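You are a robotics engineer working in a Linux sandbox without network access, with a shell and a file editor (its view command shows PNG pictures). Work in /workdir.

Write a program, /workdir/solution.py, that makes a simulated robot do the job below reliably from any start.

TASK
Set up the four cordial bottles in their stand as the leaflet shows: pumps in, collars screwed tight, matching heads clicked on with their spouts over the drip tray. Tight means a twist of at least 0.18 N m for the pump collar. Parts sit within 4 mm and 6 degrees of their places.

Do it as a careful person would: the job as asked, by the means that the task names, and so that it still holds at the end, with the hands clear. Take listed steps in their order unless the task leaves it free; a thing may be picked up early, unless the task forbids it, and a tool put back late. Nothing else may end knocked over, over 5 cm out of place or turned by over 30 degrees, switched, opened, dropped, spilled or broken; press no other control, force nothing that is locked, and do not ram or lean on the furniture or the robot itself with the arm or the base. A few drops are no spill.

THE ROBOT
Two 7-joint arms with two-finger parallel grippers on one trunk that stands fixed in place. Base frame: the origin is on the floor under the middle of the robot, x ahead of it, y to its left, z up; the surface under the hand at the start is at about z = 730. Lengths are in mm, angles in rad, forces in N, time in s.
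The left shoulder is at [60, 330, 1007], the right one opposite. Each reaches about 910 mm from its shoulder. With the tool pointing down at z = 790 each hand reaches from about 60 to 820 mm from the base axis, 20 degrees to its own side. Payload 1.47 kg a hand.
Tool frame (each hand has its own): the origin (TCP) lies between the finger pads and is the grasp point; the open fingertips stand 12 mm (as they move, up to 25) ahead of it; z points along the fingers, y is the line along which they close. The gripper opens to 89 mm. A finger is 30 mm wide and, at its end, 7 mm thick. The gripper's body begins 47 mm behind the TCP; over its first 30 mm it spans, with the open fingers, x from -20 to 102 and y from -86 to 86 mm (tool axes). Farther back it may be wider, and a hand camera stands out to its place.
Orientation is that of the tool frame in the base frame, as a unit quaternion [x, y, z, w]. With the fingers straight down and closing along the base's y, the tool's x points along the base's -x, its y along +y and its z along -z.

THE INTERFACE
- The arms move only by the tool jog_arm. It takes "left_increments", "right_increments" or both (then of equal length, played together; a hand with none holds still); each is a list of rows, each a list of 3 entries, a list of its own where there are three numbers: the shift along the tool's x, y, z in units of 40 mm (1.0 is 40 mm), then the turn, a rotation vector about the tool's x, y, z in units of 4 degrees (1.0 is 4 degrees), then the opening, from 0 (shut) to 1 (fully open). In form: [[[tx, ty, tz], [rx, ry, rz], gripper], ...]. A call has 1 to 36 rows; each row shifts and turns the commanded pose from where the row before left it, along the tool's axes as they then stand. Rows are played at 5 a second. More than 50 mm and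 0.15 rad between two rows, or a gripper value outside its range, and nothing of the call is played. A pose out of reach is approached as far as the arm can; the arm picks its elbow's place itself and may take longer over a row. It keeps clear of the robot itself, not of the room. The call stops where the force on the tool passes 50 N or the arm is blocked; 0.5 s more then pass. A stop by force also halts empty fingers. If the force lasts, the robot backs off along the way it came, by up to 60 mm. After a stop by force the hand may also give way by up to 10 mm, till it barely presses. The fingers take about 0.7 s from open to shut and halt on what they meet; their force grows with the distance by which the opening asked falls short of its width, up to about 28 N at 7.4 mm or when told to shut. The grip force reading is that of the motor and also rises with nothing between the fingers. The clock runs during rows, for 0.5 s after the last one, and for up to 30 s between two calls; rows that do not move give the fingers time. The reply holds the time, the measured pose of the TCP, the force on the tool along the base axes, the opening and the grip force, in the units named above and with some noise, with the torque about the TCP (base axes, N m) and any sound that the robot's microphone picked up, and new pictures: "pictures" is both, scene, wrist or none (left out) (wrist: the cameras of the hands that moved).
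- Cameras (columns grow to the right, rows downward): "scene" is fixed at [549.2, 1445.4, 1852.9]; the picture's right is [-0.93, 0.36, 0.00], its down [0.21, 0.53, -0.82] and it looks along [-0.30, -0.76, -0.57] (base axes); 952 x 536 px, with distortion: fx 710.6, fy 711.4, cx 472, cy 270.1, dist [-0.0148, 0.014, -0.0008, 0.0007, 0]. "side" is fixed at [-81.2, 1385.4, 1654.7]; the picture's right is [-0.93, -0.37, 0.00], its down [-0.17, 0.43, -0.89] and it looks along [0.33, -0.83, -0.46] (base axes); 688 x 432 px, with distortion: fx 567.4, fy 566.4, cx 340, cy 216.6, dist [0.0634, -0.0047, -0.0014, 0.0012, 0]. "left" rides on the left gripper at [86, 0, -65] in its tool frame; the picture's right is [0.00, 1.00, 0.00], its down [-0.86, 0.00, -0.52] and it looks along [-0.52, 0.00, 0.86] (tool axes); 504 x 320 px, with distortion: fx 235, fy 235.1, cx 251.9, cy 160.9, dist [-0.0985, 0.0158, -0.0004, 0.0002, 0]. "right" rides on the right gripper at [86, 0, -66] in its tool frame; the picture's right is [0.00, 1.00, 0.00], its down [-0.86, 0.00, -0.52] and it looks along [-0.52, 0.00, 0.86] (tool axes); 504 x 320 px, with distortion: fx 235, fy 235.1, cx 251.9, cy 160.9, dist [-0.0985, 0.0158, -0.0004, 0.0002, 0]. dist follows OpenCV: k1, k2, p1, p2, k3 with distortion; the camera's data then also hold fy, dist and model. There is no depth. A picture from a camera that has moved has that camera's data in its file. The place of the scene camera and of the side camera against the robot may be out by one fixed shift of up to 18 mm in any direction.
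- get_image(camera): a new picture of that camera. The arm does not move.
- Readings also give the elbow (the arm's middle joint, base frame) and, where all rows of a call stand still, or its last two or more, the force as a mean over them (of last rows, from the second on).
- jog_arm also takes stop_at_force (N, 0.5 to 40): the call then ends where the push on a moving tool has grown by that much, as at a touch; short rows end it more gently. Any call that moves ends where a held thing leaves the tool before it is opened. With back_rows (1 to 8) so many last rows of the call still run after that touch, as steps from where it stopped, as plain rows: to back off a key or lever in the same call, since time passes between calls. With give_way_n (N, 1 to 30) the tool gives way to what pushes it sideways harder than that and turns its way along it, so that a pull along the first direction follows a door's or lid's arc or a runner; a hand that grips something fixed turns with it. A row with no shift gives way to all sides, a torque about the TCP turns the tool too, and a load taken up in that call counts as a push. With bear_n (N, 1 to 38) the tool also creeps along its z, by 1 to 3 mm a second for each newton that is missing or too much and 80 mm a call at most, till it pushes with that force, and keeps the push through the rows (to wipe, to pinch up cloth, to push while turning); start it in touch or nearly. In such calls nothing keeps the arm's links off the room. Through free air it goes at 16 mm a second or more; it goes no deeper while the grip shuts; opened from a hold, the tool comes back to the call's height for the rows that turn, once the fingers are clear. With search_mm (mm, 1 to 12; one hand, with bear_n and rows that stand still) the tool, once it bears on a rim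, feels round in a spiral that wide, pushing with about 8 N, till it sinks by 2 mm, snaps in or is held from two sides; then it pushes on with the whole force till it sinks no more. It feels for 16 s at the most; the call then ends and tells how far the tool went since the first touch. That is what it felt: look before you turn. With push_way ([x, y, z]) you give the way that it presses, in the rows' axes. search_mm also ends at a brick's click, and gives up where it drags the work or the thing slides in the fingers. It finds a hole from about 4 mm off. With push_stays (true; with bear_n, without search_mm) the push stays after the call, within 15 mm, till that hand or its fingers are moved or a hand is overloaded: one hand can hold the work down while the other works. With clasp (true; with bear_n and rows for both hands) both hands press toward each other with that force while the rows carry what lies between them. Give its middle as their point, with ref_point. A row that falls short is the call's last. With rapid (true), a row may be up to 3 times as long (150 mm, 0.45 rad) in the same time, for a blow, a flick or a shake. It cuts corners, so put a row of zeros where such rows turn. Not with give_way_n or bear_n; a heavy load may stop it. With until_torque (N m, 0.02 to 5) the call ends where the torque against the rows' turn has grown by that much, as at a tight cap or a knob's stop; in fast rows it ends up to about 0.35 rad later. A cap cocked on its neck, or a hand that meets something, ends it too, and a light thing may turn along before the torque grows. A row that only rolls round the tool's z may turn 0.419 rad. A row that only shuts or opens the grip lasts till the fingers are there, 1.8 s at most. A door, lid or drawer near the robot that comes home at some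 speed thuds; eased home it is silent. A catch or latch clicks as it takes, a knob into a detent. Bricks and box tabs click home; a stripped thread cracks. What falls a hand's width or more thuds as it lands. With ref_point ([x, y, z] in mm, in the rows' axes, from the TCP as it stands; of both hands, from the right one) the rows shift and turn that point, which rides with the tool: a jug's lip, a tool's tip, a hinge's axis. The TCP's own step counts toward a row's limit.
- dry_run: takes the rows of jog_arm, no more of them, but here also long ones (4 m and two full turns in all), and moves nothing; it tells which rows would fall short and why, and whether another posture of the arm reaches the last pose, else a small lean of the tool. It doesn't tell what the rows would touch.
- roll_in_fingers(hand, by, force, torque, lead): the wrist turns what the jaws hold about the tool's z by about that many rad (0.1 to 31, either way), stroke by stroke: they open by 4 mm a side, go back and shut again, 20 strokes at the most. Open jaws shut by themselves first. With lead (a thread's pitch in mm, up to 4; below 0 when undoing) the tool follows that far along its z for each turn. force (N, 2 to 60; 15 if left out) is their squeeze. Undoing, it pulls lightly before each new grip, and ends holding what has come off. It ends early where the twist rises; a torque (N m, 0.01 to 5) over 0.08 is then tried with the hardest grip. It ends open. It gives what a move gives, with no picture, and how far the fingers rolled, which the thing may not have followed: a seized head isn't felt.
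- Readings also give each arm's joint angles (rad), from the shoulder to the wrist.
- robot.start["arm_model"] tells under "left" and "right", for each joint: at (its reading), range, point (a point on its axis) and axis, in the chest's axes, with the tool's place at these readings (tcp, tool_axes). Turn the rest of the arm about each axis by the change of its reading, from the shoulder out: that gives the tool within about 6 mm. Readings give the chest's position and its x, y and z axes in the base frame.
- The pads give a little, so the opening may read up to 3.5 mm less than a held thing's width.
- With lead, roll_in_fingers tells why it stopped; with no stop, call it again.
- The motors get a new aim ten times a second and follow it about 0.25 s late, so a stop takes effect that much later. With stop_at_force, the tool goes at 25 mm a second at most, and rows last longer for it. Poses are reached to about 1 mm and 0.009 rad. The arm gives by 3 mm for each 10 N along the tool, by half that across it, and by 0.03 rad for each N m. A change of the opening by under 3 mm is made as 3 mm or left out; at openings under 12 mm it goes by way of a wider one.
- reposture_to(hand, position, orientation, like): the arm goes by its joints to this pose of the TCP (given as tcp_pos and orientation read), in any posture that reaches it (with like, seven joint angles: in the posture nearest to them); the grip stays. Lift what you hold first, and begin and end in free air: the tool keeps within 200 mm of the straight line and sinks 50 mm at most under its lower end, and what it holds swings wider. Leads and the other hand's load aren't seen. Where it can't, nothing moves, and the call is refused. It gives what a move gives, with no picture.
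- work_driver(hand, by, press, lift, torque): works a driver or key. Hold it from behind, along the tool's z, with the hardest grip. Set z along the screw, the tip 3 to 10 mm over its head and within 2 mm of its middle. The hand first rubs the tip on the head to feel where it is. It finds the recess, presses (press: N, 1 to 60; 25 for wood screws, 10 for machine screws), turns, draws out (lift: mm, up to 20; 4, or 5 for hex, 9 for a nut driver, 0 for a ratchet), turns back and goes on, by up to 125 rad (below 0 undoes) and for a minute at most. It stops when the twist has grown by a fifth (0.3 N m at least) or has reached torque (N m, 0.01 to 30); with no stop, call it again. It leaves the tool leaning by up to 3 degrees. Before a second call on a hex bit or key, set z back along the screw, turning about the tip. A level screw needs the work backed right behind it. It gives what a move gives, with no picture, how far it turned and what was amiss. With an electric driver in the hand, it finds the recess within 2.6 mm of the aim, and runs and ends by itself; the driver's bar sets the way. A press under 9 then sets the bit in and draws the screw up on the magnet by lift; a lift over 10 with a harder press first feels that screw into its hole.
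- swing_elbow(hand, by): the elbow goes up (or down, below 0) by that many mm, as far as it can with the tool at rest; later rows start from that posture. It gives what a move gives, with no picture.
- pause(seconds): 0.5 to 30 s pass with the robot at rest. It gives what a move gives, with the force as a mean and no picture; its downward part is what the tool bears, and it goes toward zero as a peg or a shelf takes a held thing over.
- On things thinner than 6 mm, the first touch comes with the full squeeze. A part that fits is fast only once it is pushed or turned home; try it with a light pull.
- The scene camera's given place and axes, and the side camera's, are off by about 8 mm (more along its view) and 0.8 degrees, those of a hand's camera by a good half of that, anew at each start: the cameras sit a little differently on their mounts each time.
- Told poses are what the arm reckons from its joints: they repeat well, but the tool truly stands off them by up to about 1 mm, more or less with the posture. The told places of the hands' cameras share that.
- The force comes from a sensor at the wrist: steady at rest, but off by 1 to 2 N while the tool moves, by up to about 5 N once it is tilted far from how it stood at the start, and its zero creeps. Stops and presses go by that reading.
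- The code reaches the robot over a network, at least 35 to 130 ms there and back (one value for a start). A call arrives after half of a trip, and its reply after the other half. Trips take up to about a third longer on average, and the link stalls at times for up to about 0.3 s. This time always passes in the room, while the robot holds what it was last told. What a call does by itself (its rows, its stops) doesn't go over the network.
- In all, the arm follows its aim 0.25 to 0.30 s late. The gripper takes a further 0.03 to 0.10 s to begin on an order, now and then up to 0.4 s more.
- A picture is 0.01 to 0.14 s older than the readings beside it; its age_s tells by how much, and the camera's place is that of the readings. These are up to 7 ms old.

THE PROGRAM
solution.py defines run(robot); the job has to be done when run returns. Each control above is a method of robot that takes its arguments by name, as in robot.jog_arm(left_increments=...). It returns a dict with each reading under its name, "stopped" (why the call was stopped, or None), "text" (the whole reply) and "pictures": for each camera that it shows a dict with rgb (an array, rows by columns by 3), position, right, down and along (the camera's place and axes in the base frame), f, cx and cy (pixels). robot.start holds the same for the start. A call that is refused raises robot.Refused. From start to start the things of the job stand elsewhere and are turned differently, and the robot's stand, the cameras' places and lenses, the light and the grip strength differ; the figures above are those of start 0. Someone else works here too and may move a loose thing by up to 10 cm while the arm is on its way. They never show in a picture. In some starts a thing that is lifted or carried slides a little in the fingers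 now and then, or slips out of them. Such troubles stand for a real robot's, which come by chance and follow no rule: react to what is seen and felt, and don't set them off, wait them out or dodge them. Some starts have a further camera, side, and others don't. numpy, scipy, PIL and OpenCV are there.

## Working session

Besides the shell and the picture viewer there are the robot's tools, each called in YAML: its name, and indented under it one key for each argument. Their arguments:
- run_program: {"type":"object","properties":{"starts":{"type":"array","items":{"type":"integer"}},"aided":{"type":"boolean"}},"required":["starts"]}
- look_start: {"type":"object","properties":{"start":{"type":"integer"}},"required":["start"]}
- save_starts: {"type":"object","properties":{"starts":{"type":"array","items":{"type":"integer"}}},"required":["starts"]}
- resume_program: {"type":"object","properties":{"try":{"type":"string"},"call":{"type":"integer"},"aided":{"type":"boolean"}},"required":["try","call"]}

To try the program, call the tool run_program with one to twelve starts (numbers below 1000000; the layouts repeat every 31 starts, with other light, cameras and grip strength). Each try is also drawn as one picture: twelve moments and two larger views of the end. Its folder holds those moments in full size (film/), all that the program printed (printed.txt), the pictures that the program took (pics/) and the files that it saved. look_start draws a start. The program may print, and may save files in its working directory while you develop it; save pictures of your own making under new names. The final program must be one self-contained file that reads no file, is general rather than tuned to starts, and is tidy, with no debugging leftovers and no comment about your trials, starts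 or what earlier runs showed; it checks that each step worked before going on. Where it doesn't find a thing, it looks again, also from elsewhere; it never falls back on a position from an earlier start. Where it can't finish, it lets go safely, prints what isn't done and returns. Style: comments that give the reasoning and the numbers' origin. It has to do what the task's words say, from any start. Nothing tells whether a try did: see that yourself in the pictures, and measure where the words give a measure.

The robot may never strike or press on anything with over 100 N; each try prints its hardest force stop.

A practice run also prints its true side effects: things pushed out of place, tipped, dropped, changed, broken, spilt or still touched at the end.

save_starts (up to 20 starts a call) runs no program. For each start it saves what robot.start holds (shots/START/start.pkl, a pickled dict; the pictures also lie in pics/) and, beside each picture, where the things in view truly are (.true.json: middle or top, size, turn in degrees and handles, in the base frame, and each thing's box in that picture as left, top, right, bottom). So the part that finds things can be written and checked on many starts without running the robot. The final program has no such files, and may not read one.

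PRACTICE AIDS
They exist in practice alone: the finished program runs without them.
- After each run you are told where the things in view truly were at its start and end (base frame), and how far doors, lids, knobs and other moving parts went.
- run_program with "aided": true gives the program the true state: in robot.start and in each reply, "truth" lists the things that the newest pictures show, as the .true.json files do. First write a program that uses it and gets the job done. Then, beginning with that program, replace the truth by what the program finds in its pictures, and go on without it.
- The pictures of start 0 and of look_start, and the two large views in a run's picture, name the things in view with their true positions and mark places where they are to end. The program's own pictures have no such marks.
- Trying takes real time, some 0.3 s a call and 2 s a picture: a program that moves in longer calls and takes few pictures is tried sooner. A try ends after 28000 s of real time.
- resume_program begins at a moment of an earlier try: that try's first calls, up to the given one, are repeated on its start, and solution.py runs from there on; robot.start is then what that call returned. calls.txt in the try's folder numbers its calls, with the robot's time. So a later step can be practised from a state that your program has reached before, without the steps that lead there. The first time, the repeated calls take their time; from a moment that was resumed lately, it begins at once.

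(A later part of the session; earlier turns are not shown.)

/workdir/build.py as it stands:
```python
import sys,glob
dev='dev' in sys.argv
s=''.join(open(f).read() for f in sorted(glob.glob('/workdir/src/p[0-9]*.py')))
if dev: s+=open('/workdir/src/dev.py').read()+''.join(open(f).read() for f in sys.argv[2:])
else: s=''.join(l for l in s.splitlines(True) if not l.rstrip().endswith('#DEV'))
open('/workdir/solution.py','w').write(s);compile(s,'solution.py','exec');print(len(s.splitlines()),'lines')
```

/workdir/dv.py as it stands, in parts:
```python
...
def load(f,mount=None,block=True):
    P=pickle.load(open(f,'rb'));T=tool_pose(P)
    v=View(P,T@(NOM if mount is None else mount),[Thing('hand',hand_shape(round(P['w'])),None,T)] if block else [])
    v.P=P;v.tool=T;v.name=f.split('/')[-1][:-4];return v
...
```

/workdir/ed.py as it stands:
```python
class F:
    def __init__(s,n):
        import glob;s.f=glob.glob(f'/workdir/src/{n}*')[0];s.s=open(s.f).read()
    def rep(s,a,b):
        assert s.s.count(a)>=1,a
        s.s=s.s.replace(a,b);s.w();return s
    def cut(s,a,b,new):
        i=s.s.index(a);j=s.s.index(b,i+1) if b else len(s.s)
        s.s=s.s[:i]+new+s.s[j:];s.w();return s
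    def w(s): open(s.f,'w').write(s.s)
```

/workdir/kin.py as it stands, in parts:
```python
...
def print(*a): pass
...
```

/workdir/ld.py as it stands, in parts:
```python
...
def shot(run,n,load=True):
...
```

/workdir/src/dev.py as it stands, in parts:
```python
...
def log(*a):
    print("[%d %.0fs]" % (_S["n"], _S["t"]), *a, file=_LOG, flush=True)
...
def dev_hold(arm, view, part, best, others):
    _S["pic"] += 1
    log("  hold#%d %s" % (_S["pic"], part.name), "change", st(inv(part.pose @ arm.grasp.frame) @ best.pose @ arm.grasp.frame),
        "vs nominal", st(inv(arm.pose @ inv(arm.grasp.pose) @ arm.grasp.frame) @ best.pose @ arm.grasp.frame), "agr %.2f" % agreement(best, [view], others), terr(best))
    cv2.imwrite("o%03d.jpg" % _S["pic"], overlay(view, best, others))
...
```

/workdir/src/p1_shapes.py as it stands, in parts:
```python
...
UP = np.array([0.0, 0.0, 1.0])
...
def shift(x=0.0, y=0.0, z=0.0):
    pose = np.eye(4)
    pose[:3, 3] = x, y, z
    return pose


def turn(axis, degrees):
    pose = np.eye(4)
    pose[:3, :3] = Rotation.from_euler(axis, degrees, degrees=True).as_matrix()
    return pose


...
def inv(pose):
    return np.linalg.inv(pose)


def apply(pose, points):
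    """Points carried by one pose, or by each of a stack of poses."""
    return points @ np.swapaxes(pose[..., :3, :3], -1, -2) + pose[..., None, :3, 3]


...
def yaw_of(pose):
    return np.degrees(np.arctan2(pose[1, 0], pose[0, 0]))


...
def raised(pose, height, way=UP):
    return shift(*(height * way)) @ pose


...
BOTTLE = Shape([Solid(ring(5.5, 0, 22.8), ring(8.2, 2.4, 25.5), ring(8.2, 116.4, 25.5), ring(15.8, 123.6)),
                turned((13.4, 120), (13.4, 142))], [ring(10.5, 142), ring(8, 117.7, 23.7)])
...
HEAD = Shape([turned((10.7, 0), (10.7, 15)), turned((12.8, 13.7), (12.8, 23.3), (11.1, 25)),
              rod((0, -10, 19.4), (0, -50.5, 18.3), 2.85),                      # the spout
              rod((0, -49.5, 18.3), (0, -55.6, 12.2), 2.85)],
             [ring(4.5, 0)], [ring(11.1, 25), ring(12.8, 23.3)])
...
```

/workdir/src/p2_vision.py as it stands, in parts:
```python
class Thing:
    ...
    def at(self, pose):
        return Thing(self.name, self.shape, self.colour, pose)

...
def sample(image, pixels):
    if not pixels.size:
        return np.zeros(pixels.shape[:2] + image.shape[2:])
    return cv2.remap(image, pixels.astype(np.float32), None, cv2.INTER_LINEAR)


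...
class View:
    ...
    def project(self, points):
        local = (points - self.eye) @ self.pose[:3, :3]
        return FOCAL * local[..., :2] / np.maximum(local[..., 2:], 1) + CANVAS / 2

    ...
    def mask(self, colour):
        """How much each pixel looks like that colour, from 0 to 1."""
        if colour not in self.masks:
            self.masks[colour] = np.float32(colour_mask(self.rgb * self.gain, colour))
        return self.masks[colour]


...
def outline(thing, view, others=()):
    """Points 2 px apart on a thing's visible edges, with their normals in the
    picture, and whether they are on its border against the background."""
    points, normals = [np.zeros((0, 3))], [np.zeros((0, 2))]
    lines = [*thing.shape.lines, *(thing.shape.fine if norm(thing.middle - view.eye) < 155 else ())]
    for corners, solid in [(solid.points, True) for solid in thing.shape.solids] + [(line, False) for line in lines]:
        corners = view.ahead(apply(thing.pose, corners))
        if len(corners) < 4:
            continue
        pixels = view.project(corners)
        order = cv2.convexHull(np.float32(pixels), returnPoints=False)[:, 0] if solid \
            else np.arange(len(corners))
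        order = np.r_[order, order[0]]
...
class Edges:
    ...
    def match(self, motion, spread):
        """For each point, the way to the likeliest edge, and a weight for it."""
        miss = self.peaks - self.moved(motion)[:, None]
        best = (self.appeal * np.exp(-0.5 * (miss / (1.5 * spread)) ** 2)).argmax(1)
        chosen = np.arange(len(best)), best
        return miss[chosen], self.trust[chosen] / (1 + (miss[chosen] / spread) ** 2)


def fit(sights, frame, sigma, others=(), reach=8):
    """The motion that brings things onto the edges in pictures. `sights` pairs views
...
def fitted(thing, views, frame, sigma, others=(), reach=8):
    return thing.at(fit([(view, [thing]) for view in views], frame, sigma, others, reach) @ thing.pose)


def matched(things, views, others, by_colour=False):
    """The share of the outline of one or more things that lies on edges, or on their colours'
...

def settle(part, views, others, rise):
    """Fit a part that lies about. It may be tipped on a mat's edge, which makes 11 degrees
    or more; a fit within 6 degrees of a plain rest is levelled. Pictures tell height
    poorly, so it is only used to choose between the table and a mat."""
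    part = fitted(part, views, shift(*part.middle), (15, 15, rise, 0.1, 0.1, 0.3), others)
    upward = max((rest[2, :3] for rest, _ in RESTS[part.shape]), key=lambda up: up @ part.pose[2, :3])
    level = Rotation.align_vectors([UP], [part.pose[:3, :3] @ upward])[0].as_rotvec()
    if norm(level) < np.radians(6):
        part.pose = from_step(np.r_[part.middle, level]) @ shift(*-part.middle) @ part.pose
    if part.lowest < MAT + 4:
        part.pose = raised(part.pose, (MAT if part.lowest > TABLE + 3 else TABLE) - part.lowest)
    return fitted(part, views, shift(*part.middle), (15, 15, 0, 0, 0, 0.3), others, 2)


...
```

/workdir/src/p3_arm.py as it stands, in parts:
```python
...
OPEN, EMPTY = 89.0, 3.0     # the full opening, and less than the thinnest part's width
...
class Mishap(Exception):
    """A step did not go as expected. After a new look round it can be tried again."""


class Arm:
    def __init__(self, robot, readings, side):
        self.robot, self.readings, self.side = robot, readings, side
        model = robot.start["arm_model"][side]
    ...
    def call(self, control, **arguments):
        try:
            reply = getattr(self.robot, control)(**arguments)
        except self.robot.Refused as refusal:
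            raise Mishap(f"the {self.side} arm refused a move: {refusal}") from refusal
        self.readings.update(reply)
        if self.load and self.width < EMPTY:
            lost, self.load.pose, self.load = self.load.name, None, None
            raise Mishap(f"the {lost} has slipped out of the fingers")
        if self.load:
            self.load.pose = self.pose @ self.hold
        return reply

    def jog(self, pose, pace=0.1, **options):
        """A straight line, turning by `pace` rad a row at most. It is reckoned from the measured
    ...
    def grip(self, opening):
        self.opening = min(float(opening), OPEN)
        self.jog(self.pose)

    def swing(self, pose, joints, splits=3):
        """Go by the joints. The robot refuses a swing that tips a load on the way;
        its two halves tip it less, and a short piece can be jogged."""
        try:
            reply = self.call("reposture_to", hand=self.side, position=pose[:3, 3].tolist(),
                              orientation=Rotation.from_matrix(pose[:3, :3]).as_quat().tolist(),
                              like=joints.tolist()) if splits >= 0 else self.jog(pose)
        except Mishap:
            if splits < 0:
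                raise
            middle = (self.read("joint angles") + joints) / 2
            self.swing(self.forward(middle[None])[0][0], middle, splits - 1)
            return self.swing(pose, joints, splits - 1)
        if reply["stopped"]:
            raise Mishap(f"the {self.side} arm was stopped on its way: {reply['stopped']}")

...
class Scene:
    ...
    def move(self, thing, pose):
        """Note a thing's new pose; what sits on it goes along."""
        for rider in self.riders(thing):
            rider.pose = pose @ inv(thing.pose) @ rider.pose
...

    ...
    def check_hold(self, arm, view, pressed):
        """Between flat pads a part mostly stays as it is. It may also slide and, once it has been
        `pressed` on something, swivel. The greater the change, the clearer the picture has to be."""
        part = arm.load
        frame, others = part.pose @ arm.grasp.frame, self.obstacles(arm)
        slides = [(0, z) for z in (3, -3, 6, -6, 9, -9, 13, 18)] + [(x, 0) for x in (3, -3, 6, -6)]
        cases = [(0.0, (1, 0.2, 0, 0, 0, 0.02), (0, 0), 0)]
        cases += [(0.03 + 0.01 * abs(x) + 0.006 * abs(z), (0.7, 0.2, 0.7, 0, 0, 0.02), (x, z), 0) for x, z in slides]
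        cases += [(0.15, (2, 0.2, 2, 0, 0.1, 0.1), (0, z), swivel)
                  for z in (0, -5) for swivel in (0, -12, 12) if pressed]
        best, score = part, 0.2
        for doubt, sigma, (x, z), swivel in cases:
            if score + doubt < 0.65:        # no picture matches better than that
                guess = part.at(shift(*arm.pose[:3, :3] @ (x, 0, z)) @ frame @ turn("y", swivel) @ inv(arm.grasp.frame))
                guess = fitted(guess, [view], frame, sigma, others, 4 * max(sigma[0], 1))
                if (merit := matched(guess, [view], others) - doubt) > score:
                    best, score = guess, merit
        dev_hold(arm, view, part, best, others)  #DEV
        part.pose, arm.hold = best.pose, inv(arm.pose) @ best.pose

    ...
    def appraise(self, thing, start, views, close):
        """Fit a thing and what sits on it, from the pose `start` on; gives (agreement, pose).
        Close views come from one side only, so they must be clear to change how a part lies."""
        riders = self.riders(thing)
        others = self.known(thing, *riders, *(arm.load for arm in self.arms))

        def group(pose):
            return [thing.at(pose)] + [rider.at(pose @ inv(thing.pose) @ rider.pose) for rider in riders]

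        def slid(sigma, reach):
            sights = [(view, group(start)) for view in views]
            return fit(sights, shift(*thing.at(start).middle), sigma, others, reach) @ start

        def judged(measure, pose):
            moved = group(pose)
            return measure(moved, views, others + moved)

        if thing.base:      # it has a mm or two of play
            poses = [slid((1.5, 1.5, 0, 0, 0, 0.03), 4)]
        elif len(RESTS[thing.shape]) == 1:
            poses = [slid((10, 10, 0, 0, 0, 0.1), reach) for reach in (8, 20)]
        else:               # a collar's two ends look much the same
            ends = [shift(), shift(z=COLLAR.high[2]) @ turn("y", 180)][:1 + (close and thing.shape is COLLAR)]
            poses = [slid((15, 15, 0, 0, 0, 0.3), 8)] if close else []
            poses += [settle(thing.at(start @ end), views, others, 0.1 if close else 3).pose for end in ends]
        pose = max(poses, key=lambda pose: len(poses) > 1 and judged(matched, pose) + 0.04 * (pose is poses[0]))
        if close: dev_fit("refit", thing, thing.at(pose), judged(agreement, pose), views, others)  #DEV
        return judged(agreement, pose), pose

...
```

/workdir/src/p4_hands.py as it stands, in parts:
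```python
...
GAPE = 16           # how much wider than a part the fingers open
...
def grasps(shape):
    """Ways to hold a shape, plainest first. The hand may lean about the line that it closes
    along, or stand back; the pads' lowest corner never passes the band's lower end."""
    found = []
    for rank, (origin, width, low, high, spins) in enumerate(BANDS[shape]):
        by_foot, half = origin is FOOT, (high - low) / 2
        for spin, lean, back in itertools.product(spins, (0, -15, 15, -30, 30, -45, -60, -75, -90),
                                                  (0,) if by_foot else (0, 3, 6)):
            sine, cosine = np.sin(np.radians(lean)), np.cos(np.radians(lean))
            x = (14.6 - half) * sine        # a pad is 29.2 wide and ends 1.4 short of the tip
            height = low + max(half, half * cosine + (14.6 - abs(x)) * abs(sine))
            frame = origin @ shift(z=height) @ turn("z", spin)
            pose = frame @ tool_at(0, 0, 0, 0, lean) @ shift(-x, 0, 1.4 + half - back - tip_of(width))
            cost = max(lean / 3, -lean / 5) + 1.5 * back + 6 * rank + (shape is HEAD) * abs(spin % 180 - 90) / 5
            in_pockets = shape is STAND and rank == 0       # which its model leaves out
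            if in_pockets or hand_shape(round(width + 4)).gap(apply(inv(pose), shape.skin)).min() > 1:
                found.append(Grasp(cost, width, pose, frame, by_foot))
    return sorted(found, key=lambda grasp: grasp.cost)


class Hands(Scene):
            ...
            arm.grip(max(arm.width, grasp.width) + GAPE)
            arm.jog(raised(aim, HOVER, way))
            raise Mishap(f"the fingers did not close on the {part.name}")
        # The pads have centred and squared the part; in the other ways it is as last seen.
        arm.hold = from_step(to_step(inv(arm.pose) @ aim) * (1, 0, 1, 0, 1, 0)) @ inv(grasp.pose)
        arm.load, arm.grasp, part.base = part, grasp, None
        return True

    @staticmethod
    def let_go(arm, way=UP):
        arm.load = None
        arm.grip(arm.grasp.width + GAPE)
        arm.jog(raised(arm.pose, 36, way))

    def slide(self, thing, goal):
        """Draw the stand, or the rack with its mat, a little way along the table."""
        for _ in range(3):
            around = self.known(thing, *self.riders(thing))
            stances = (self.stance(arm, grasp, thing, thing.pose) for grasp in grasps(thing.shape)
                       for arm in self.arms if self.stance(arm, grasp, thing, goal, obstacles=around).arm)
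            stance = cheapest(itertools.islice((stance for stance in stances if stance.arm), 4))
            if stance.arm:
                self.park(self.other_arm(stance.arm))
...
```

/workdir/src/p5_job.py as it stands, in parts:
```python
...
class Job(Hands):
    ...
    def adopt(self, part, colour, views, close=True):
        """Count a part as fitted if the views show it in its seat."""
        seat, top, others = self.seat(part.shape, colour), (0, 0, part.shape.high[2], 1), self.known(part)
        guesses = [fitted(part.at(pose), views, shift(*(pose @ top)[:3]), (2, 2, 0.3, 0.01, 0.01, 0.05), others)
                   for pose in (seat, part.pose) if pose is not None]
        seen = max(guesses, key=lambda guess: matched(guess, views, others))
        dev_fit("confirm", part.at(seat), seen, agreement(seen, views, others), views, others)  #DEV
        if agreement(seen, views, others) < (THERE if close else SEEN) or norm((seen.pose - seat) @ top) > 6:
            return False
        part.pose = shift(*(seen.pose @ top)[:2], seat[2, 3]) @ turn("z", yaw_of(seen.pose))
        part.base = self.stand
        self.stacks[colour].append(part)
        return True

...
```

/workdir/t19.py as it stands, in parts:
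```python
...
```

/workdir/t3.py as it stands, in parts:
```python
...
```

View /workdir/v/a.png

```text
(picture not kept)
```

```bash
cd /workdir && cat t17.py; grep -h -E "(confirm|refit)#.* head \(.* 91[0-9]\.[0-9] " runs/019*/log.txt | awk '{for(i=1;i<=NF;i++) if($i=="agr") print substr($3,1,5), $(i+1)}' | sort | awk '{a[$1]=a[$1]" "$2} END{for(k in a) print k,a[k]}' | cut -c1-900; grep -h -E "TAKE .* head" runs/01[689]*/log.txt | awk '{print $10}' | sort -n | uniq -c | tr '\n' ';'
```

```text
# replay close refits offline with the current code: t17.py name runs...
from t3 import *
import re
name=sys.argv[1];OUT=[]
def dev_fit(tag,t,g,sc,views,others): OUT.append((g,sc))
import ld;ld.dev_fit=dev_fit
rng=np.random.default_rng(0)
for d in sum([sorted(glob.glob('runs/'+a)) for a in sys.argv[2:]],[]):
    run=d.split('/')[-1];J=fake_scene();A=[];N=[];last=None
    for l in open(d+'/log.txt'):
        m=re.match(r'\[(\d+) \d+s\]\s+refit#\d+ (?:\w+ )?%s \(([-\d.]+) ([-\d.]+) ([-\d.]+)'%name,l)
        if not m or float(m[4])>742: continue
        p=np.array([float(m[i]) for i in (2,3,4)]);v=shot(run,int(m[1]))
        for t,x in zip(J.things,v.T): t.pose=x.pose;t.base=None
        for a in J.arms: a.load=None
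        if v.D['load'] is not None: J.arms[0].load=J.things[v.D['load']]
        for t in J.things[3:]:
            if t.pose is None or t is J.arms[0].load: continue
            if (abs((inv(J.stand.pose)@t.pose)[:2,3])<(140,60)).all(): t.base=J.stand
            elif t.shape is PUMP: t.base=J.rack
            if t.base is J.stand:
                q=inv(J.stand.pose)@t.pose;q[:2,3]=min(POCKET_X,key=lambda x:abs(x-q[0,3])),POCKET_Y;t.pose=J.stand.pose@q
        t=min([t for t in J.known() if t.name.endswith(name)],key=lambda t:norm(t.pose[:3,3]-p))
        tr=min([x for x in v.D['truth'] if x['name'].endswith(name)],key=lambda x:norm(x['centre']-t.middle))
        home=t.pose
        if name=='stand': J.move(t,t.pose@shift(*rng.normal(0,3,2))@turn('z',rng.normal(0,2)))
        J.refit(t,[v]);g,sc=OUT[-1];c=apply(g.pose,np.array([(0,-22.5*(t.shape is HEAD),t.shape.high[2]/2)]))[0];e=c-tr['centre']
        A.append((norm(e[:2]),sc))
        if norm(e[:2])>2.5 or sc<.25 or abs(tilt_of(g.pose)-tr['tilt'])>5: print('  ',run,m[1],e.round(1),'%.2f'%sc,ps(g.pose),tr['yaw'],tr['tilt'])
        if len(A)%3==0:
            a=rng.uniform(0,7);r=rng.uniform(40,100);J.move(t,shift(r*np.cos(a),r*np.sin(a))@home);J.refit(t,[v]);g,sc=OUT[-1]
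            if norm((g.pose-home)[:2,3])>8: N.append(sc)
    if A: A=np.array(A);print(run,len(A),'err',np.percentile(A[:,0],[50,100]).round(1),'agr',np.percentile(A[:,1],[0,50]).round(2),'neg',np.sort(N)[-3:].round(2),flush=True)
refit  0.27 0.28 0.28 0.34 0.37 0.39 0.4 0.4 0.42 0.43 0.43 0.43 0.44 0.45 0.45 0.45 0.46 0.46 0.46 0.47 0.47 0.47 0.47 0.47 0.49 0.5 0.5 0.51 0.51 0.51 0.51 0.52 0.52 0.52 0.52 0.53 0.53 0.53 0.54 0.55 0.55 0.56 0.56 0.58 0.6 0.62
confi  0.25 0.35 0.37 0.41 0.42 0.42 0.43 0.45 0.45 0.47 0.47 0.48 0.48 0.5 0.5 0.51 0.51 0.52 0.52 0.52 0.52 0.53 0.53 0.54 0.54 0.54 0.55 0.55 0.55 0.55 0.55 0.56 0.56 0.57 0.57 0.57 0.57 0.58 0.58 0.58 0.59 0.59 0.6 0.61
     45 0.0;      9 3.0;      1 4.5;      1 5.0;      7 6.0;      3 7.0;      1 9.0;      1 10.0;      1 14.0;      1 14.5;      2 17.0;      2 18.0;      2 21.0;      1 26.5;
```

```bash
cd /workdir && cat > e1.py <<'EOF'
from ed import F
f=F('p2')
f.rep('''def settle(part, views, others, rise):''','''def spun(part, views):
    """A fit loses a head's thin spout if that is 10 degrees off. So where the colour shows
    the spout in another direction, this gives the head's pose turned that way, in a list."""
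    if part.shape is not HEAD:
        return []
    yaws, votes = np.arange(-180, 180, 2), 0
    poses = np.array([part.pose @ turn("z", yaw) for yaw in yaws])
    for view, (aside, weight) in itertools.product(views, ((0, 2), (-7, -1), (7, -1))):
        pixels = view.project(apply(poses, np.linspace((aside, -26, 19), (aside, -50, 18.3), 9)))
        votes += weight * (sample(view.mask(part.colour), pixels) * sample(view.clear, pixels)).sum(1)
    return [poses[np.argmax(votes)]] if abs(yaws[np.argmax(votes)]) > 4 else []


def settle(part, views, others, rise):''')
f=F('p3')
f.rep('''    """A step did not go as expected. After a new look round it can be tried again."""
''','''    """A step did not go as expected. After a new look round it can be tried again."""


class Refusal(Mishap):
    """The robot would not make a move."""
''')
f.rep('raise Mishap(f"the {self.side} arm refused','raise Refusal(f"the {self.side} arm refused')
f.rep('''        except Mishap:
            if splits < 0:''','''        except Refusal:
            if splits < 0:''')
f.rep('if self.load and self.width < EMPTY:','if self.load and (self.width < EMPTY or "left the tool" in (reply["stopped"] or "")):')
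f.cut('''        slides = [(0, z) for z''','''        dev_hold(''','''
        def changed(x, z, swivel=0):
            return shift(*arm.pose[:3, :3] @ (x, 0, z)) @ frame @ turn("y", swivel) @ inv(arm.grasp.frame)

        slides = [(0, z) for z in (3, -3, 6, -6, 9, -9, 13, 18)] + [(x, 0) for x in (3, -3, 6, -6)]
        cases = [(0.0, (1, 0.2, 0, 0, 0, 0.02), pose) for pose in (part.pose, *spun(part, [view]))]
        cases += [(0.03 + 0.01 * abs(x) + 0.006 * abs(z), (0.7, 0.2, 0.7, 0, 0, 0.02), changed(x, z))
                  for x, z in slides]
        cases += [(0.15, (2, 0.2, 2, 0, 0.1, 0.1), changed(0, z, swivel))
                  for z in (0, -5) for swivel in (0, -12, 12) if pressed]
        best, score = part, 0.2
        for doubt, sigma, pose in cases:
            if score + doubt < 0.65:        # no picture matches better than that
                guess = fitted(part.at(pose), [view], frame, sigma, others, 4 * max(sigma[0], 1))
                if (merit := matched(guess, [view], others) - doubt) > score:
                    best, score = guess, merit
''')
f.rep('''        def slid(sigma, reach):
            sights = [(view, group(start)) for view in views]
            return fit(sights, shift(*thing.at(start).middle), sigma, others, reach) @ start
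''','''        def slid(sigma, reach, pose=start):
            sights = [(view, group(pose)) for view in views]
            return fit(sights, shift(*thing.at(pose).middle), sigma, others, reach) @ pose
''')
f.rep('''            poses = [slid((1.5, 1.5, 0, 0, 0, 0.03), 4)]
''','''            poses = [slid((1.5, 1.5, 0, 0, 0, 0.03), 4, pose) for pose in (start, *spun(thing, views))]
''')
f=F('p4')
f.rep('(shape is HEAD) * abs(spin % 180 - 90) / 5','(shape is HEAD) * (spin % 180 - 90) ** 2 / 150')
f.rep('''    @staticmethod
    def let_go(arm, way=UP):
        arm.load = None
        arm.grip(arm.grasp.width + GAPE)
        arm.jog(raised(arm.pose, 36, way))
''','''    @staticmethod
    def let_go(arm, way=UP):
        """Open and draw back till the fingers are clear of the part; a bottle's top is up to 80 above them."""
        bottle, arm.load = arm.load and arm.load.shape is BOTTLE, None
        arm.grip(arm.grasp.width + GAPE)
        arm.jog(raised(arm.pose, 90 if bottle else 40, way))
''')
F('p5').rep('for pose in (seat, part.pose) if pose is not None]','for pose in (seat, part.pose, *spun(part.at(seat), views)) if pose is not None]')
EOF
python3 e1.py && python3 build.py dev && cat > t20.py <<'EOF'
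from t19 import *
import re
# spun() on all confirm/hold views of heads
for d in sum([sorted(glob.glob('runs/'+a)) for a in sys.argv[1:]],[]):
    run=d.split('/')[-1];n=0
    for l in open(d+'/log.txt'):
        m=re.match(r'\[(\d+) \d+s\]\s+(confirm|hold)#\d+ (\w+) head',l)
        if not m: continue
        v=shot(run,int(m[1]),False);t=[t for t in v.T if t.name==m[3]+' head'][0];n+=1
        if t.pose is None: continue
        for p in spun(t,[v]):
            o=[x for x in v.T if x.pose is not None and x is not t]
            g=[fitted(t.at(q),[v],shift(*t.middle),(1,1,0,0,0,.03),o,4) for q in (t.pose,p)]
            print(run,m[1],m[2],m[3],'%.0f'%yaw_of(inv(t.pose)@p),np.round([matched(x,[v],o) for x in g],2))
    print(run,n)
EOF
python3 t20.py '019*' 2>&1 | tail -40; python3 t19.py 019_start96 690 727 | tail -9
```

```text
1836 lines
019_start109 369 hold teal -180 [0.68 0.46]
019_start109 372 hold teal 150 [0.74 0.55]
019_start109 375 hold teal -180 [0.53 0.38]
019_start109 16
019_start111 16
019_start114 16
019_start115 18
019_start119 18
019_start121 0
019_start122 519 hold green 168 [0.51 0.5 ]
019_start122 522 hold green 164 [0.51 0.5 ]
019_start122 18
019_start75 16
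019_start93 16
019_start96 627 hold teal -18 [0.44 0.61]
019_start96 631 hold teal -16 [0.43 0.53]
019_start96 634 hold teal -16 [0.38 0.53]
019_start96 667 hold teal -18 [0.33 0.5 ]
019_start96 670 confirm teal -16 [0.38 0.6 ]
019_start96 19
019_start97 16
019_start99 16
pump (640.3 -125.7 766.0 y-153.9 t0.0) stand
teal head (653.8 84.5 917.5 y-107.6 t0.0) stand
green head (649.9 12.4 917.5 y-94.0 t0.0) stand
red head (644.2 -55.7 917.5 y-93.5 t0.0) stand
yellow head (640.4 -125.2 917.5 y-93.8 t0.0) stand
collar (654.2 82.7 874.0 y-93.8 t0.0) stand
collar (649.4 14.0 874.0 y-153.6 t0.0) stand
collar (640.3 -125.7 874.0 y-93.8 t0.0) stand
collar (644.8 -55.9 874.0 y-93.8 t0.0) stand
```

```bash
cd /workdir && python3 t17.py head '019*' > v/h155.txt & cd /workdir && sleep 5 && sed -i 's/view.eye) < 155 else/view.eye) < 200 else/' src/p2_vision.py && python3 t17.py head '019*' > v/h200.txt; wait; cat v/h155.txt; echo; cat v/h200.txt
```

```text
   019_start109 478 [ -82.9 -312.5 -180.5] 0.58 (375.6 -312.8 736.0 y-90.6 t0.0) -89.0 1
   019_start109 480 [ -82.6 -312.9 -180.5] 0.56 (375.9 -313.1 736.0 y-90.5 t0.0) -89.0 1
019_start109 8 err [  0.8 323.6] agr [0.52 0.57] neg [0. 0.]
   019_start111 481 [-157.8 -269.8 -180.5] 0.57 (371.1 -252.7 736.0 y-20.5 t0.0) -88.0 1
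   019_start111 483 [-157.9 -269.8 -180.5] 0.58 (370.9 -252.7 736.0 y-20.4 t0.0) -88.0 1
019_start111 8 err [  0.6 312.6] agr [0.4  0.55] neg [0. 0.]
   019_start114 544 [ -86.3 -332.  -180.5] 0.42 (575.2 -313.3 736.0 y-90.8 t0.0) -93.0 1
   019_start114 546 [ -86.  -332.  -180.5] 0.51 (575.5 -313.2 736.0 y-90.4 t0.0) -93.0 1
019_start114 8 err [  0.9 343. ] agr [0.42 0.51] neg [0.   0.01]
   019_start115 537 [ -89.1 -238.2 -180.5] 0.44 (446.8 -151.6 736.0 y-175.1 t0.0) -170.0 0
   019_start115 539 [ -88.9 -237.9 -180.5] 0.47 (446.9 -151.3 736.0 y-175.3 t0.0) -170.0 0
019_start115 6 err [  2.2 254.3] agr [0.41 0.45] neg [0.   0.01]
   019_start119 491 [ -38.7 -310.7 -180.5] 0.50 (407.7 -243.2 736.0 y-179.0 t0.0) -90.0 0
   019_start119 493 [ -38.8 -311.  -180.5] 0.53 (407.8 -243.5 736.0 y-178.6 t0.0) -90.0 0
019_start119 6 err [  1.1 313.4] agr [0.41 0.49] neg [0. 0.]
   019_start122 467 [-2.1  2.4 -0.8] 0.30 (507.7 -65.6 731.4 y-145.8 t7.7) -145.0 0
   019_start122 602 [-180.5 -328.  -180.5] 0.53 (450.5 -239.5 736.0 y-0.0 t0.0) -92.0 0
   019_start122 604 [-180.1 -327.9 -180.5] 0.53 (451.0 -239.4 736.0 y-0.1 t0.0) -92.0 0
019_start122 10 err [  0.9 374.4] agr [0.3  0.52] neg [0.   0.   0.02]
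   019_start75 484 [-147.6  -97.8 -186.5] 0.39 (333.6 -28.5 730.0 y165.1 t0.0) -88.0 0
   019_start75 486 [-147.6  -97.6 -186.5] 0.37 (333.6 -28.3 730.0 y165.0 t0.0) -88.0 0
019_start75 8 err [  1.  177.1] agr [0.37 0.53] neg [0. 0.]
   019_start93 393 [47.  83.4  0.5] 0.58 (498.0 -274.5 736.0 y-102.5 t0.0) -159.0 0
   019_start93 395 [47.1 83.4  0.5] 0.59 (498.1 -274.5 736.0 y-102.5 t0.0) -159.0 0
019_start93 8 err [ 0.9 95.8] agr [0.54 0.59] neg [0. 0.]
   019_start96 437 [-0.2 -0.4 -0.9] 0.37 (601.5 -274.1 731.5 y157.6 t8.3) 157.0 0
   019_start96 444 [0.1 0.2 0. ] 0.49 (601.1 -272.7 731.9 y155.0 t10.0) 157.0 0
   019_start96 446 [0.5 0.9 0. ] 0.35 (602.4 -272.5 731.9 y157.9 t10.0) 157.0 0
   019_start96 455 [-0.2 -0.3 -0.7] 0.35 (601.5 -273.9 731.6 y157.1 t8.7) 157.0 0
   019_start96 533 [-147.1   67.5    0.5] 0.55 (463.2 -210.0 736.0 y-179.2 t0.0) 157.0 0
   019_start96 535 [-146.7   67.     0.5] 0.59 (463.4 -210.5 736.0 y-179.9 t0.0) 157.0 0
019_start96 13 err [  0.9 161.8] agr [0.29 0.55] neg [0. 0. 0.]
   019_start97 482 [-120.8 -306.2 -180.5] 0.49 (460.7 -204.0 736.0 y92.1 t0.0) -86.0 1
   019_start97 484 [-121.8 -306.4 -180.5] 0.53 (459.7 -204.2 736.0 y91.9 t0.0) -86.0 1
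019_start97 8 err [  1.5 329.7] agr [0.4 0.5] neg [0. 0.]
   019_start99 511 [ -48.6 -368.  -180.5] 0.53 (417.3 -270.0 736.0 y100.1 t0.0) -173.0 0
   019_start99 513 [ -49.2 -367.9 -180.5] 0.52 (416.7 -269.8 736.0 y100.0 t0.0) -173.0 0
019_start99 8 err [  0.8 371.2] agr [0.37 0.52] neg [0. 0.]

   019_start109 478 [ -83.  -312.5 -180.5] 0.58 (375.5 -312.7 736.0 y-90.4 t0.0) -89.0 1
   019_start109 480 [ -82.7 -312.9 -180.5] 0.56 (375.8 -313.1 736.0 y-90.4 t0.0) -89.0 1
019_start109 8 err [  0.9 323.7] agr [0.5  0.58] neg [0. 0.]
   019_start111 481 [-157.7 -269.8 -180.5] 0.59 (371.1 -252.7 736.0 y-20.5 t0.0) -88.0 1
   019_start111 483 [-157.9 -269.8 -180.5] 0.60 (371.0 -252.7 736.0 y-20.5 t0.0) -88.0 1
019_start111 8 err [  0.6 312.6] agr [0.4  0.57] neg [0. 0.]
   019_start114 544 [ -86.3 -332.  -180.5] 0.46 (575.2 -313.3 736.0 y-90.8 t0.0) -93.0 1
   019_start114 546 [ -86.  -332.  -180.5] 0.52 (575.5 -313.2 736.0 y-90.3 t0.0) -93.0 1
019_start114 8 err [  0.8 343. ] agr [0.46 0.51] neg [0.   0.03]
   019_start115 537 [ -89.1 -238.1 -180.5] 0.45 (446.8 -151.5 736.0 y-175.1 t0.0) -170.0 0
   019_start115 539 [ -88.9 -237.9 -180.5] 0.47 (446.9 -151.3 736.0 y-175.3 t0.0) -170.0 0
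019_start115 6 err [  2.1 254.2] agr [0.41 0.46] neg [0.   0.01]
   019_start119 491 [ -38.7 -310.6 -180.5] 0.50 (407.7 -243.1 736.0 y-179.0 t0.0) -90.0 0
   019_start119 493 [ -38.8 -311.  -180.5] 0.55 (407.7 -243.5 736.0 y-178.6 t0.0) -90.0 0
019_start119 6 err [  1.2 313.4] agr [0.42 0.5 ] neg [0. 0.]
   019_start122 467 [-2.   2.5 -0.8] 0.26 (508.0 -65.3 731.3 y-145.5 t7.0) -145.0 0
   019_start122 602 [-180.5 -327.8 -180.5] 0.55 (450.5 -239.3 736.0 y-0.1 t0.0) -92.0 0
   019_start122 604 [-180.1 -327.8 -180.5] 0.53 (451.0 -239.3 736.0 y-0.1 t0.0) -92.0 0
019_start122 10 err [  0.9 374.2] agr [0.26 0.52] neg [0.   0.   0.02]
   019_start75 484 [-147.6  -97.8 -186.5] 0.43 (333.6 -28.6 730.0 y165.2 t0.0) -88.0 0
   019_start75 486 [-147.6  -97.7 -186.5] 0.40 (333.7 -28.4 730.0 y165.2 t0.0) -88.0 0
019_start75 8 err [  1.  177.1] agr [0.4  0.56] neg [0. 0.]
   019_start93 393 [47.1 83.4  0.5] 0.57 (498.1 -274.5 736.0 y-102.5 t0.0) -159.0 0
   019_start93 395 [47.1 83.4  0.5] 0.59 (498.1 -274.5 736.0 y-102.5 t0.0) -159.0 0
019_start93 8 err [ 0.8 95.8] agr [0.57 0.59] neg [0. 0.]
   019_start96 533 [-147.1   67.5    0.5] 0.59 (463.2 -210.0 736.0 y-179.3 t0.0) 157.0 0
   019_start96 535 [-146.7   67.     0.5] 0.63 (463.4 -210.5 736.0 y-179.9 t0.0) 157.0 0
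019_start96 13 err [  1.1 161.8] agr [0.29 0.57] neg [0. 0. 0.]
   019_start97 482 [-121.2 -306.3 -180.5] 0.50 (460.4 -204.2 736.0 y92.2 t0.0) -86.0 1
   019_start97 484 [-121.8 -306.4 -180.5] 0.53 (459.7 -204.2 736.0 y91.9 t0.0) -86.0 1
019_start97 8 err [  1.5 329.7] agr [0.4  0.51] neg [0. 0.]
   019_start99 511 [ -48.9 -368.1 -180.5] 0.52 (417.0 -270.1 736.0 y100.2 t0.0) -173.0 0
   019_start99 513 [ -49.2 -367.9 -180.5] 0.52 (416.7 -269.8 736.0 y100.0 t0.0) -173.0 0
019_start99 8 err [  0.7 371.4] agr [0.38 0.52] neg [0. 0.]
```

```bash
cd /workdir && grep -E "(teal|green) head" runs/019_start122/log.txt | cut -c1-190 | head -30; (python3 t17.py collar '019*' > v/c200.txt; cat v/c200.txt) & sleep 5; cd /workdir; sed -i 's/view.eye) < 200 else/view.eye) < 155 else/' src/p2_vision.py; python3 t17.py collar '019*' > v/c155.txt; wait; echo; cat v/c155.txt; sed -i 's/view.eye) < 155 else/view.eye) < 200 else/' src/p2_vision.py
```

```text
[28 60s]    stock teal head (509.9 -66.8 730.0 y-144.8 t0.0) agr 0.41 ERR [-0.1 -0.5  0.5] tilt 0
[28 60s]    stock green head (526.9 -355.1 736.0 y72.4 t0.0) agr 0.54 ERR [-0.6  0.1  0.5] tilt 0
[67 163s]    stock teal head (509.7 -66.5 730.0 y-145.0 t0.0) agr 0.40 ERR [-0.2 -0.1  0.5] tilt 0
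[67 163s]    stock green head (527.0 -355.2 736.0 y72.8 t0.0) agr 0.53 ERR [-0.6  0.1  0.5] tilt 0
[413 946s]    stock teal head (509.7 -67.0 730.0 y-144.9 t0.0) agr 0.40 ERR [-0.2 -0.6  0.5] tilt 0
[413 946s]    stock green head (489.5 -354.8 736.0 y72.5 t0.0) agr 0.54 ERR [-0.1  0.4  0.5] tilt 0
[459 1080s] INSTALL teal head -> teal cpu 138
[461 1085s] TAKE teal head left cost 0.1 grasp 0.0 foot 0 tool (509.7 -67.0 764.4 y125.1 t0.0) way [0. 0. 1.]
[465 1093s]   refit#185 teal head (510.4 -66.4 730.0 y-145.1 t0.0) d [ 0.7  0.7 -0. ] agr 0.37 ERR [0.5 0.1 0.5] tilt 0
[467 1096s]   refit#186 teal head (510.4 -66.7 730.0 y-145.1 t0.0) d [ 0.  -0.3 -0. ] agr 0.32 ERR [ 0.6 -0.2  0.5] tilt 0
[471 1102s]   hold#187 teal head change [0.0 -0.0 -0.0 | 0.0 0.0 -0.0] vs nominal [0.2 -0.0 0.0 | -0.0 0.1 -0.0] agr 0.38 ERR [ 1.  -0.3 -0.5] tilt 0
[474 1106s]   hold#188 teal head change [0.0 -0.0 0.0 | 0.0 -0.0 0.1] vs nominal [0.2 -0.0 0.0 | 0.0 0.1 0.0] agr 0.48 ERR [-0.2  0.2  0.3] tilt 0
[477 1110s]   hold#192 teal head change [-0.1 -0.0 -0.0 | 0.0 -0.0 0.1] vs nominal [0.2 -0.1 0.0 | 0.0 0.1 0.1] agr 0.49 ERR [ 0.9  0.3 -0.1] tilt 0
[504 1137s]   confirm#196 teal head (658.5 205.3 915.8 y-91.9 t0.2) d [ 0.4 -0.2 -1.7] agr 0.55 ERR [-0.   0.1 -0.8] tilt 0
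[504 1137s] INSTALL green head -> green cpu 143
[505 1143s] TAKE green head right cost 10.7 grasp 10.0 foot 0 tool (494.2 -356.3 774.6 y162.5 t30.0) way [0. 0. 1.]
[509 1150s]   refit#197 green head (490.1 -355.5 736.0 y73.3 t0.0) d [ 0.7 -0.4 -0. ] agr 0.52 ERR [0.7 0.1 0.5] tilt 0
[511 1153s]   refit#198 green head (490.1 -355.5 736.0 y73.2 t0.0) d [-0.  -0.1 -0. ] agr 0.55 ERR [ 0.6 -0.   0.5] tilt 0
[515 1159s]   hold#199 green head change [0.9 0.1 0.0 | -0.0 -0.0 0.2] vs nominal [1.0 0.1 0.1 | 0.0 0.2 0.2] agr 0.52 ERR [-0.1  0.6 -0.6] tilt 0
[519 1166s]   hold#200 green head change [-0.2 -0.1 0.0 | -0.0 -0.0 -0.3] vs nominal [0.8 0.0 0.1 | -0.0 0.2 -0.1] agr 0.33 ERR [0.7 0.  0.3] tilt 0
[522 1170s]   hold#204 green head change [0.2 -0.0 0.0 | -0.0 -0.0 -0.0] vs nominal [0.9 -0.0 0.1 | -0.0 0.2 -0.1] agr 0.33 ERR [ 0.6  0.2 -0.4] tilt 0
[553 1200s]   confirm#208 green head (654.4 135.7 917.2 y-90.4 t0.4) d [-0.9 -0.3 -0.2] agr 0.42 ERR [-1.  -0.1  0.8] tilt 1
[664 1376s]   refit#233 teal head (657.0 205.3 917.5 y-91.3 t0.0) d [-0.1 -0.4 -0. ] agr 0.51 ERR [-1.5 -0.2  1. ] tilt 0
[664 1376s]   refit#234 green head (653.8 136.0 917.5 y-90.7 t0.0) d [-1.4  0.5 -0. ] agr 0.46 ERR [-1.7  0.3  1. ] tilt 0
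[664 1376s]    stock teal head (657.0 205.3 917.5 y-91.3 t0.0) agr 0.51 ERR [-1.5 -0.2  1. ] tilt 0
[664 1376s]    stock green head (653.8 136.0 917.5 y-90.7 t0.0) agr 0.46 ERR [-1.7  0.3  1. ] tilt 0
019_start109 8 err [0.7 0.9] agr [0.36 0.56] neg [0.03 0.11]
019_start111 8 err [0.6 0.8] agr [0.45 0.68] neg [0.03 0.06]
019_start114 8 err [0.5 0.6] agr [0.42 0.54] neg [0.   0.05]
019_start115 8 err [0.8 1.4] agr [0.35 0.57] neg [0.03 0.09]
019_start119 8 err [1.1 1.5] agr [0.38 0.56] neg [0.03 0.03]
019_start121 4 err [0.8 1.5] agr [0.49 0.63] neg [0.04]
   019_start122 417 [ 1.3 -0.5  3.8] 0.50 (745.4 -231.3 733.5 y0.1 t11.5) 8.0 0
   019_start122 419 [ 2.4 -0.9  3.8] 0.45 (746.6 -231.7 733.5 y0.1 t11.5) 8.0 0
019_start122 8 err [0.6 2.6] agr [0.44 0.49] neg [0.08 0.08]
   019_start75 281 [ 5.  -0.6  2.5] 0.32 (659.0 -150.6 736.0 y0.0 t0.0) 48.0 11
   019_start75 283 [4.6 0.7 2.5] 0.28 (658.6 -149.3 736.0 y-0.0 t0.0) 48.0 11
019_start75 8 err [0.9 5. ] agr [0.28 0.52] neg [0.01 0.1 ]
019_start93 10 err [0.6 2. ] agr [0.45 0.64] neg [0.02 0.03 0.07]
019_start96 8 err [0.5 0.7] agr [0.42 0.62] neg [0.01 0.13]
019_start97 8 err [1.4 2. ] agr [0.35 0.4 ] neg [0.03 0.05]
019_start99 8 err [0.8 1.1] agr [0.41 0.53] neg [0.08 0.09]

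019_start109 8 err [0.6 0.9] agr [0.36 0.57] neg [0.02 0.11]
019_start111 8 err [0.6 0.8] agr [0.45 0.66] neg [0.03 0.06]
019_start114 8 err [0.5 0.6] agr [0.32 0.57] neg [0.   0.05]
019_start115 8 err [0.8 1.3] agr [0.35 0.57] neg [0.03 0.05]
019_start119 8 err [1.1 1.5] agr [0.34 0.57] neg [0.02 0.03]
019_start121 4 err [0.8 1.5] agr [0.44 0.57] neg [0.04]
   019_start122 417 [ 1.6 -0.5  3.8] 0.48 (745.7 -231.3 733.5 y0.1 t11.5) 8.0 0
   019_start122 419 [ 2.4 -0.9  3.8] 0.45 (746.6 -231.7 733.5 y0.1 t11.5) 8.0 0
019_start122 8 err [0.6 2.6] agr [0.33 0.45] neg [0.08 0.08]
   019_start75 281 [ 4.5 -1.   2.5] 0.27 (658.5 -151.0 736.0 y0.0 t0.0) 48.0 11
   019_start75 283 [4.6 0.7 2.5] 0.28 (658.6 -149.3 736.0 y-0.0 t0.0) 48.0 11
019_start75 8 err [0.9 4.6] agr [0.27 0.54] neg [0.01 0.1 ]
019_start93 10 err [0.6 2.2] agr [0.41 0.66] neg [0.02 0.02 0.07]
019_start96 8 err [0.5 0.7] agr [0.35 0.61] neg [0.01 0.13]
019_start97 8 err [1.4 1.7] agr [0.31 0.37] neg [0.03 0.05]
019_start99 8 err [0.9 1.6] agr [0.44 0.5 ] neg [0.08 0.08]
```

```bash
cd /workdir && grep -n "view.eye) < [0-9]* else" src/p2_vision.py; awk -F'[[ ]' '$2>=276 && $2<=301' runs/019_start75/log.txt | grep -vF ']      .' | grep -vE "stand|bottle" | cut -c1-210; awk -F'[[ ]' '$2>=413 && $2<=441' runs/019_start122/log.txt | grep -vF ']      .' | grep -E "collar|down" | cut -c1-210; grep "stock collar" runs/019_start75/log.txt | head -4; grep -h "down:" runs/019*/log.txt | awk '{print $5}' | sort -n | tail -60 | tr '\n' ' '
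```

```text
144:    lines = [*thing.shape.lines, *(thing.shape.fine if norm(thing.middle - view.eye) < 200 else ())]
[276 596s]   refit#121 pump (508.8 160.9 766.0 y-87.5 t0.0) d [ 0.6 -0.2  0. ] agr 0.54 ERR [ 1.8 -1.1  0. ] tilt 0
[276 596s]   refit#122 collar (508.3 161.5 874.0 y-87.5 t0.0) d [ 0.1  0.4 -0. ] agr 0.47 ERR [ 1.3 -0.5  0.5] tilt 0
[276 596s] INSTALL collar -> red cpu 104
[276 596s] TAKE collar right cost 16.8 grasp 5.0 foot 0 tool (656.0 -150.0 766.9 y-180.0 t15.0) way [0. 0. 1.]
[281 608s]   refit#123 collar (658.5 -151.0 736.0 y0.0 t0.0) d [ 4.7 -1.  -0. ] agr 0.27 ERR [ 4.5 -1.   2.5] tilt 11
[283 611s]   refit#124 collar (658.7 -150.2 736.0 y0.0 t0.0) d [ 0.3  0.8 -0. ] agr 0.29 ERR [ 4.7 -0.2  2.5] tilt 11
[287 616s]   hold#125 collar change [-0.5 0.1 -0.0 | 0.0 0.0 0.0] vs nominal [-0.7 0.1 -0.2 | 0.0 0.3 0.0] agr 0.30 ERR [ 5.2 -0.6  2.3] tilt 11
[287 616s] PLACE right cost 10.2 grasp 5.0 foot 0 tool (512.9 91.3 911.0 y-177.5 t15.3) way [0. 0. 1.]
[291 623s]   hold#126 collar change [-0.0 0.0 0.0 | -0.0 0.0 -0.0] vs nominal [-0.7 0.1 -0.2 | 0.0 0.3 0.0] agr 0.19 ERR [6.6 0.1 2.6] tilt 11
[291 623s]   refit#129 pump (512.1 91.2 766.0 y-87.0 t0.0) d [ 0.5  0.1 -0. ] agr 0.53 ERR [ 1.1 -0.8  0. ] tilt 0
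[294 626s]   hold#130 collar change [-0.0 0.0 0.0 | 0.0 -0.0 0.0] vs nominal [-0.7 0.1 -0.2 | 0.0 0.3 0.0] agr 0.21 ERR [ 6.3 -0.4  3.1] tilt 12
[294 626s]   refit#133 pump (512.3 91.2 766.0 y-87.0 t0.0) d [ 0.5  0.1 -0. ] agr 0.56 ERR [ 1.3 -0.8  0. ] tilt 0
[296 631s]   down: left 17.0 lateral [0.3 0.8]
[300 636s]   hold#134 collar change [3.2 -0.1 -3.5 | 0.0 -7.3 0.0] vs nominal [2.4 -0.0 -3.7 | 0.0 -7.0 0.0] agr 0.49 ERR [ 1.8  0.  -1.1] tilt 8
[300 636s]   refit#137 pump (512.0 91.3 766.0 y-87.0 t0.0) d [ 0.3  0.1 -0. ] agr 0.52 ERR [ 1.  -0.7  0. ] tilt 0
[413 946s]   refit#152 collar (657.2 205.3 874.0 y163.2 t0.0) d [-0.   0.1 -0. ] agr 0.45 ERR [-0.8  0.3  0.5] tilt 0
[413 946s]   refit#153 collar (655.3 135.5 874.0 y-136.8 t0.0) d [-0.1  0.2  0. ] agr 0.46 ERR [-0.7  0.5  0.5] tilt 0
[413 946s]   refit#154 collar (653.0 65.3 874.0 y-91.6 t0.0) d [-0.5  0.1 -0. ] agr 0.33 ERR [-1.   0.3  0.5] tilt 0
[413 946s]    stock collar (655.3 135.5 874.0 y-136.8 t0.0) agr 0.46 ERR [-0.7  0.5  0.5] tilt 0
[413 946s]    stock collar (653.0 65.3 874.0 y-91.6 t0.0) agr 0.33 ERR [-1.   0.3  0.5] tilt 0
[413 946s]    stock collar (657.2 205.3 874.0 y163.2 t0.0) agr 0.45 ERR [-0.8  0.3  0.5] tilt 0
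[413 946s]    stock collar (741.8 -230.3 733.5 y0.1 t11.5) agr 0.29 ERR [-2.3  0.5  3.8] tilt 0
[413 946s] INSTALL collar -> yellow cpu 130
[413 946s] TAKE collar right cost 15.1 grasp 3.0 foot 0 tool (746.1 -229.9 764.2 y150.8 t6.3) way [0. 0. 1.]
[417 964s]   refit#156 collar (745.7 -231.3 733.5 y0.1 t11.5) d [ 3.9 -1.  -0. ] agr 0.48 ERR [ 1.6 -0.5  3.8] tilt 0
[419 967s]   refit#157 collar (746.3 -231.6 733.5 y0.1 t11.5) d [ 0.6 -0.3 -0. ] agr 0.45 ERR [ 2.2 -0.8  3.8] tilt 0
[423 972s]   hold#158 collar change [-1.4 -0.3 -0.0 | -0.0 0.0 -0.0] vs nominal [-1.2 -0.3 -0.3 | -0.0 -0.1 -0.0] agr 0.37 ERR [ 4.2 -1.2  2.8] tilt 0
[426 977s]   hold#159 collar change [0.0 -0.0 -0.0 | -0.0 -0.0 -0.0] vs nominal [-1.2 -0.3 -0.3 | -0.0 -0.1 -0.0] agr 0.39 ERR [3.7 2.9 2.4] tilt 6
[429 981s]   hold#163 collar change [0.0 -0.0 -0.0 | 0.0 -0.0 -0.0] vs nominal [-1.2 -0.4 -0.3 | -0.0 -0.1 -0.0] agr 0.39 ERR [2.5 1.7 3.3] tilt 11
[431 986s]   down: left 14.9 lateral [ 1.1 -0. ]
[435 991s]   hold#167 collar change [4.7 -0.1 -4.0 | -0.0 12.5 0.0] vs nominal [3.5 -0.5 -4.3 | -0.0 12.4 0.0] agr 0.54 ERR [0.2 0.1 0.1] tilt 5
[438 995s]   hold#171 collar change [0.0 -0.0 -0.0 | -0.0 0.0 -0.0] vs nominal [3.5 -0.5 -4.3 | -0.0 12.4 0.0] agr 0.55 ERR [-0.5  0.6  0. ] tilt 5
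[440 1000s]   down: left 0.7 lateral [0.4 0.1]
[28 59s]    stock collar (548.8 -291.5 736.0 y-0.0 t0.0) agr 0.54 ERR [-0.2 -0.5  0.5] tilt 0
[28 59s]    stock collar (349.2 -222.2 736.0 y-0.0 t0.0) agr 0.49 ERR [ 0.2 -0.2  0.5] tilt 0
[28 59s]    stock collar (414.1 -248.1 736.0 y0.0 t0.0) agr 0.44 ERR [ 0.1 -0.1  0.5] tilt 0
[28 59s]    stock collar (653.8 -150.0 736.0 y0.0 t0.0) agr 0.37 ERR [-0.2 -0.   2.5] tilt 11
2.3 2.3 2.5 2.7 2.8 3.5 4.0 4.0 4.2 4.3 5.4 6.3 6.3 6.5 6.6 6.8 6.9 6.9 7.0 7.0 7.1 7.3 7.3 7.5 7.5 7.6 7.8 7.8 7.8 7.9 8.0 8.1 8.1 8.1 8.2 8.2 8.2 8.3 8.3 8.3 8.4 8.5 8.5 8.7 8.8 9.0 9.0 9.0 9.1 9.2 9.3 9.3 9.4 10.1 10.9 14.9 16.5 17.0 33.4 42.9 
```

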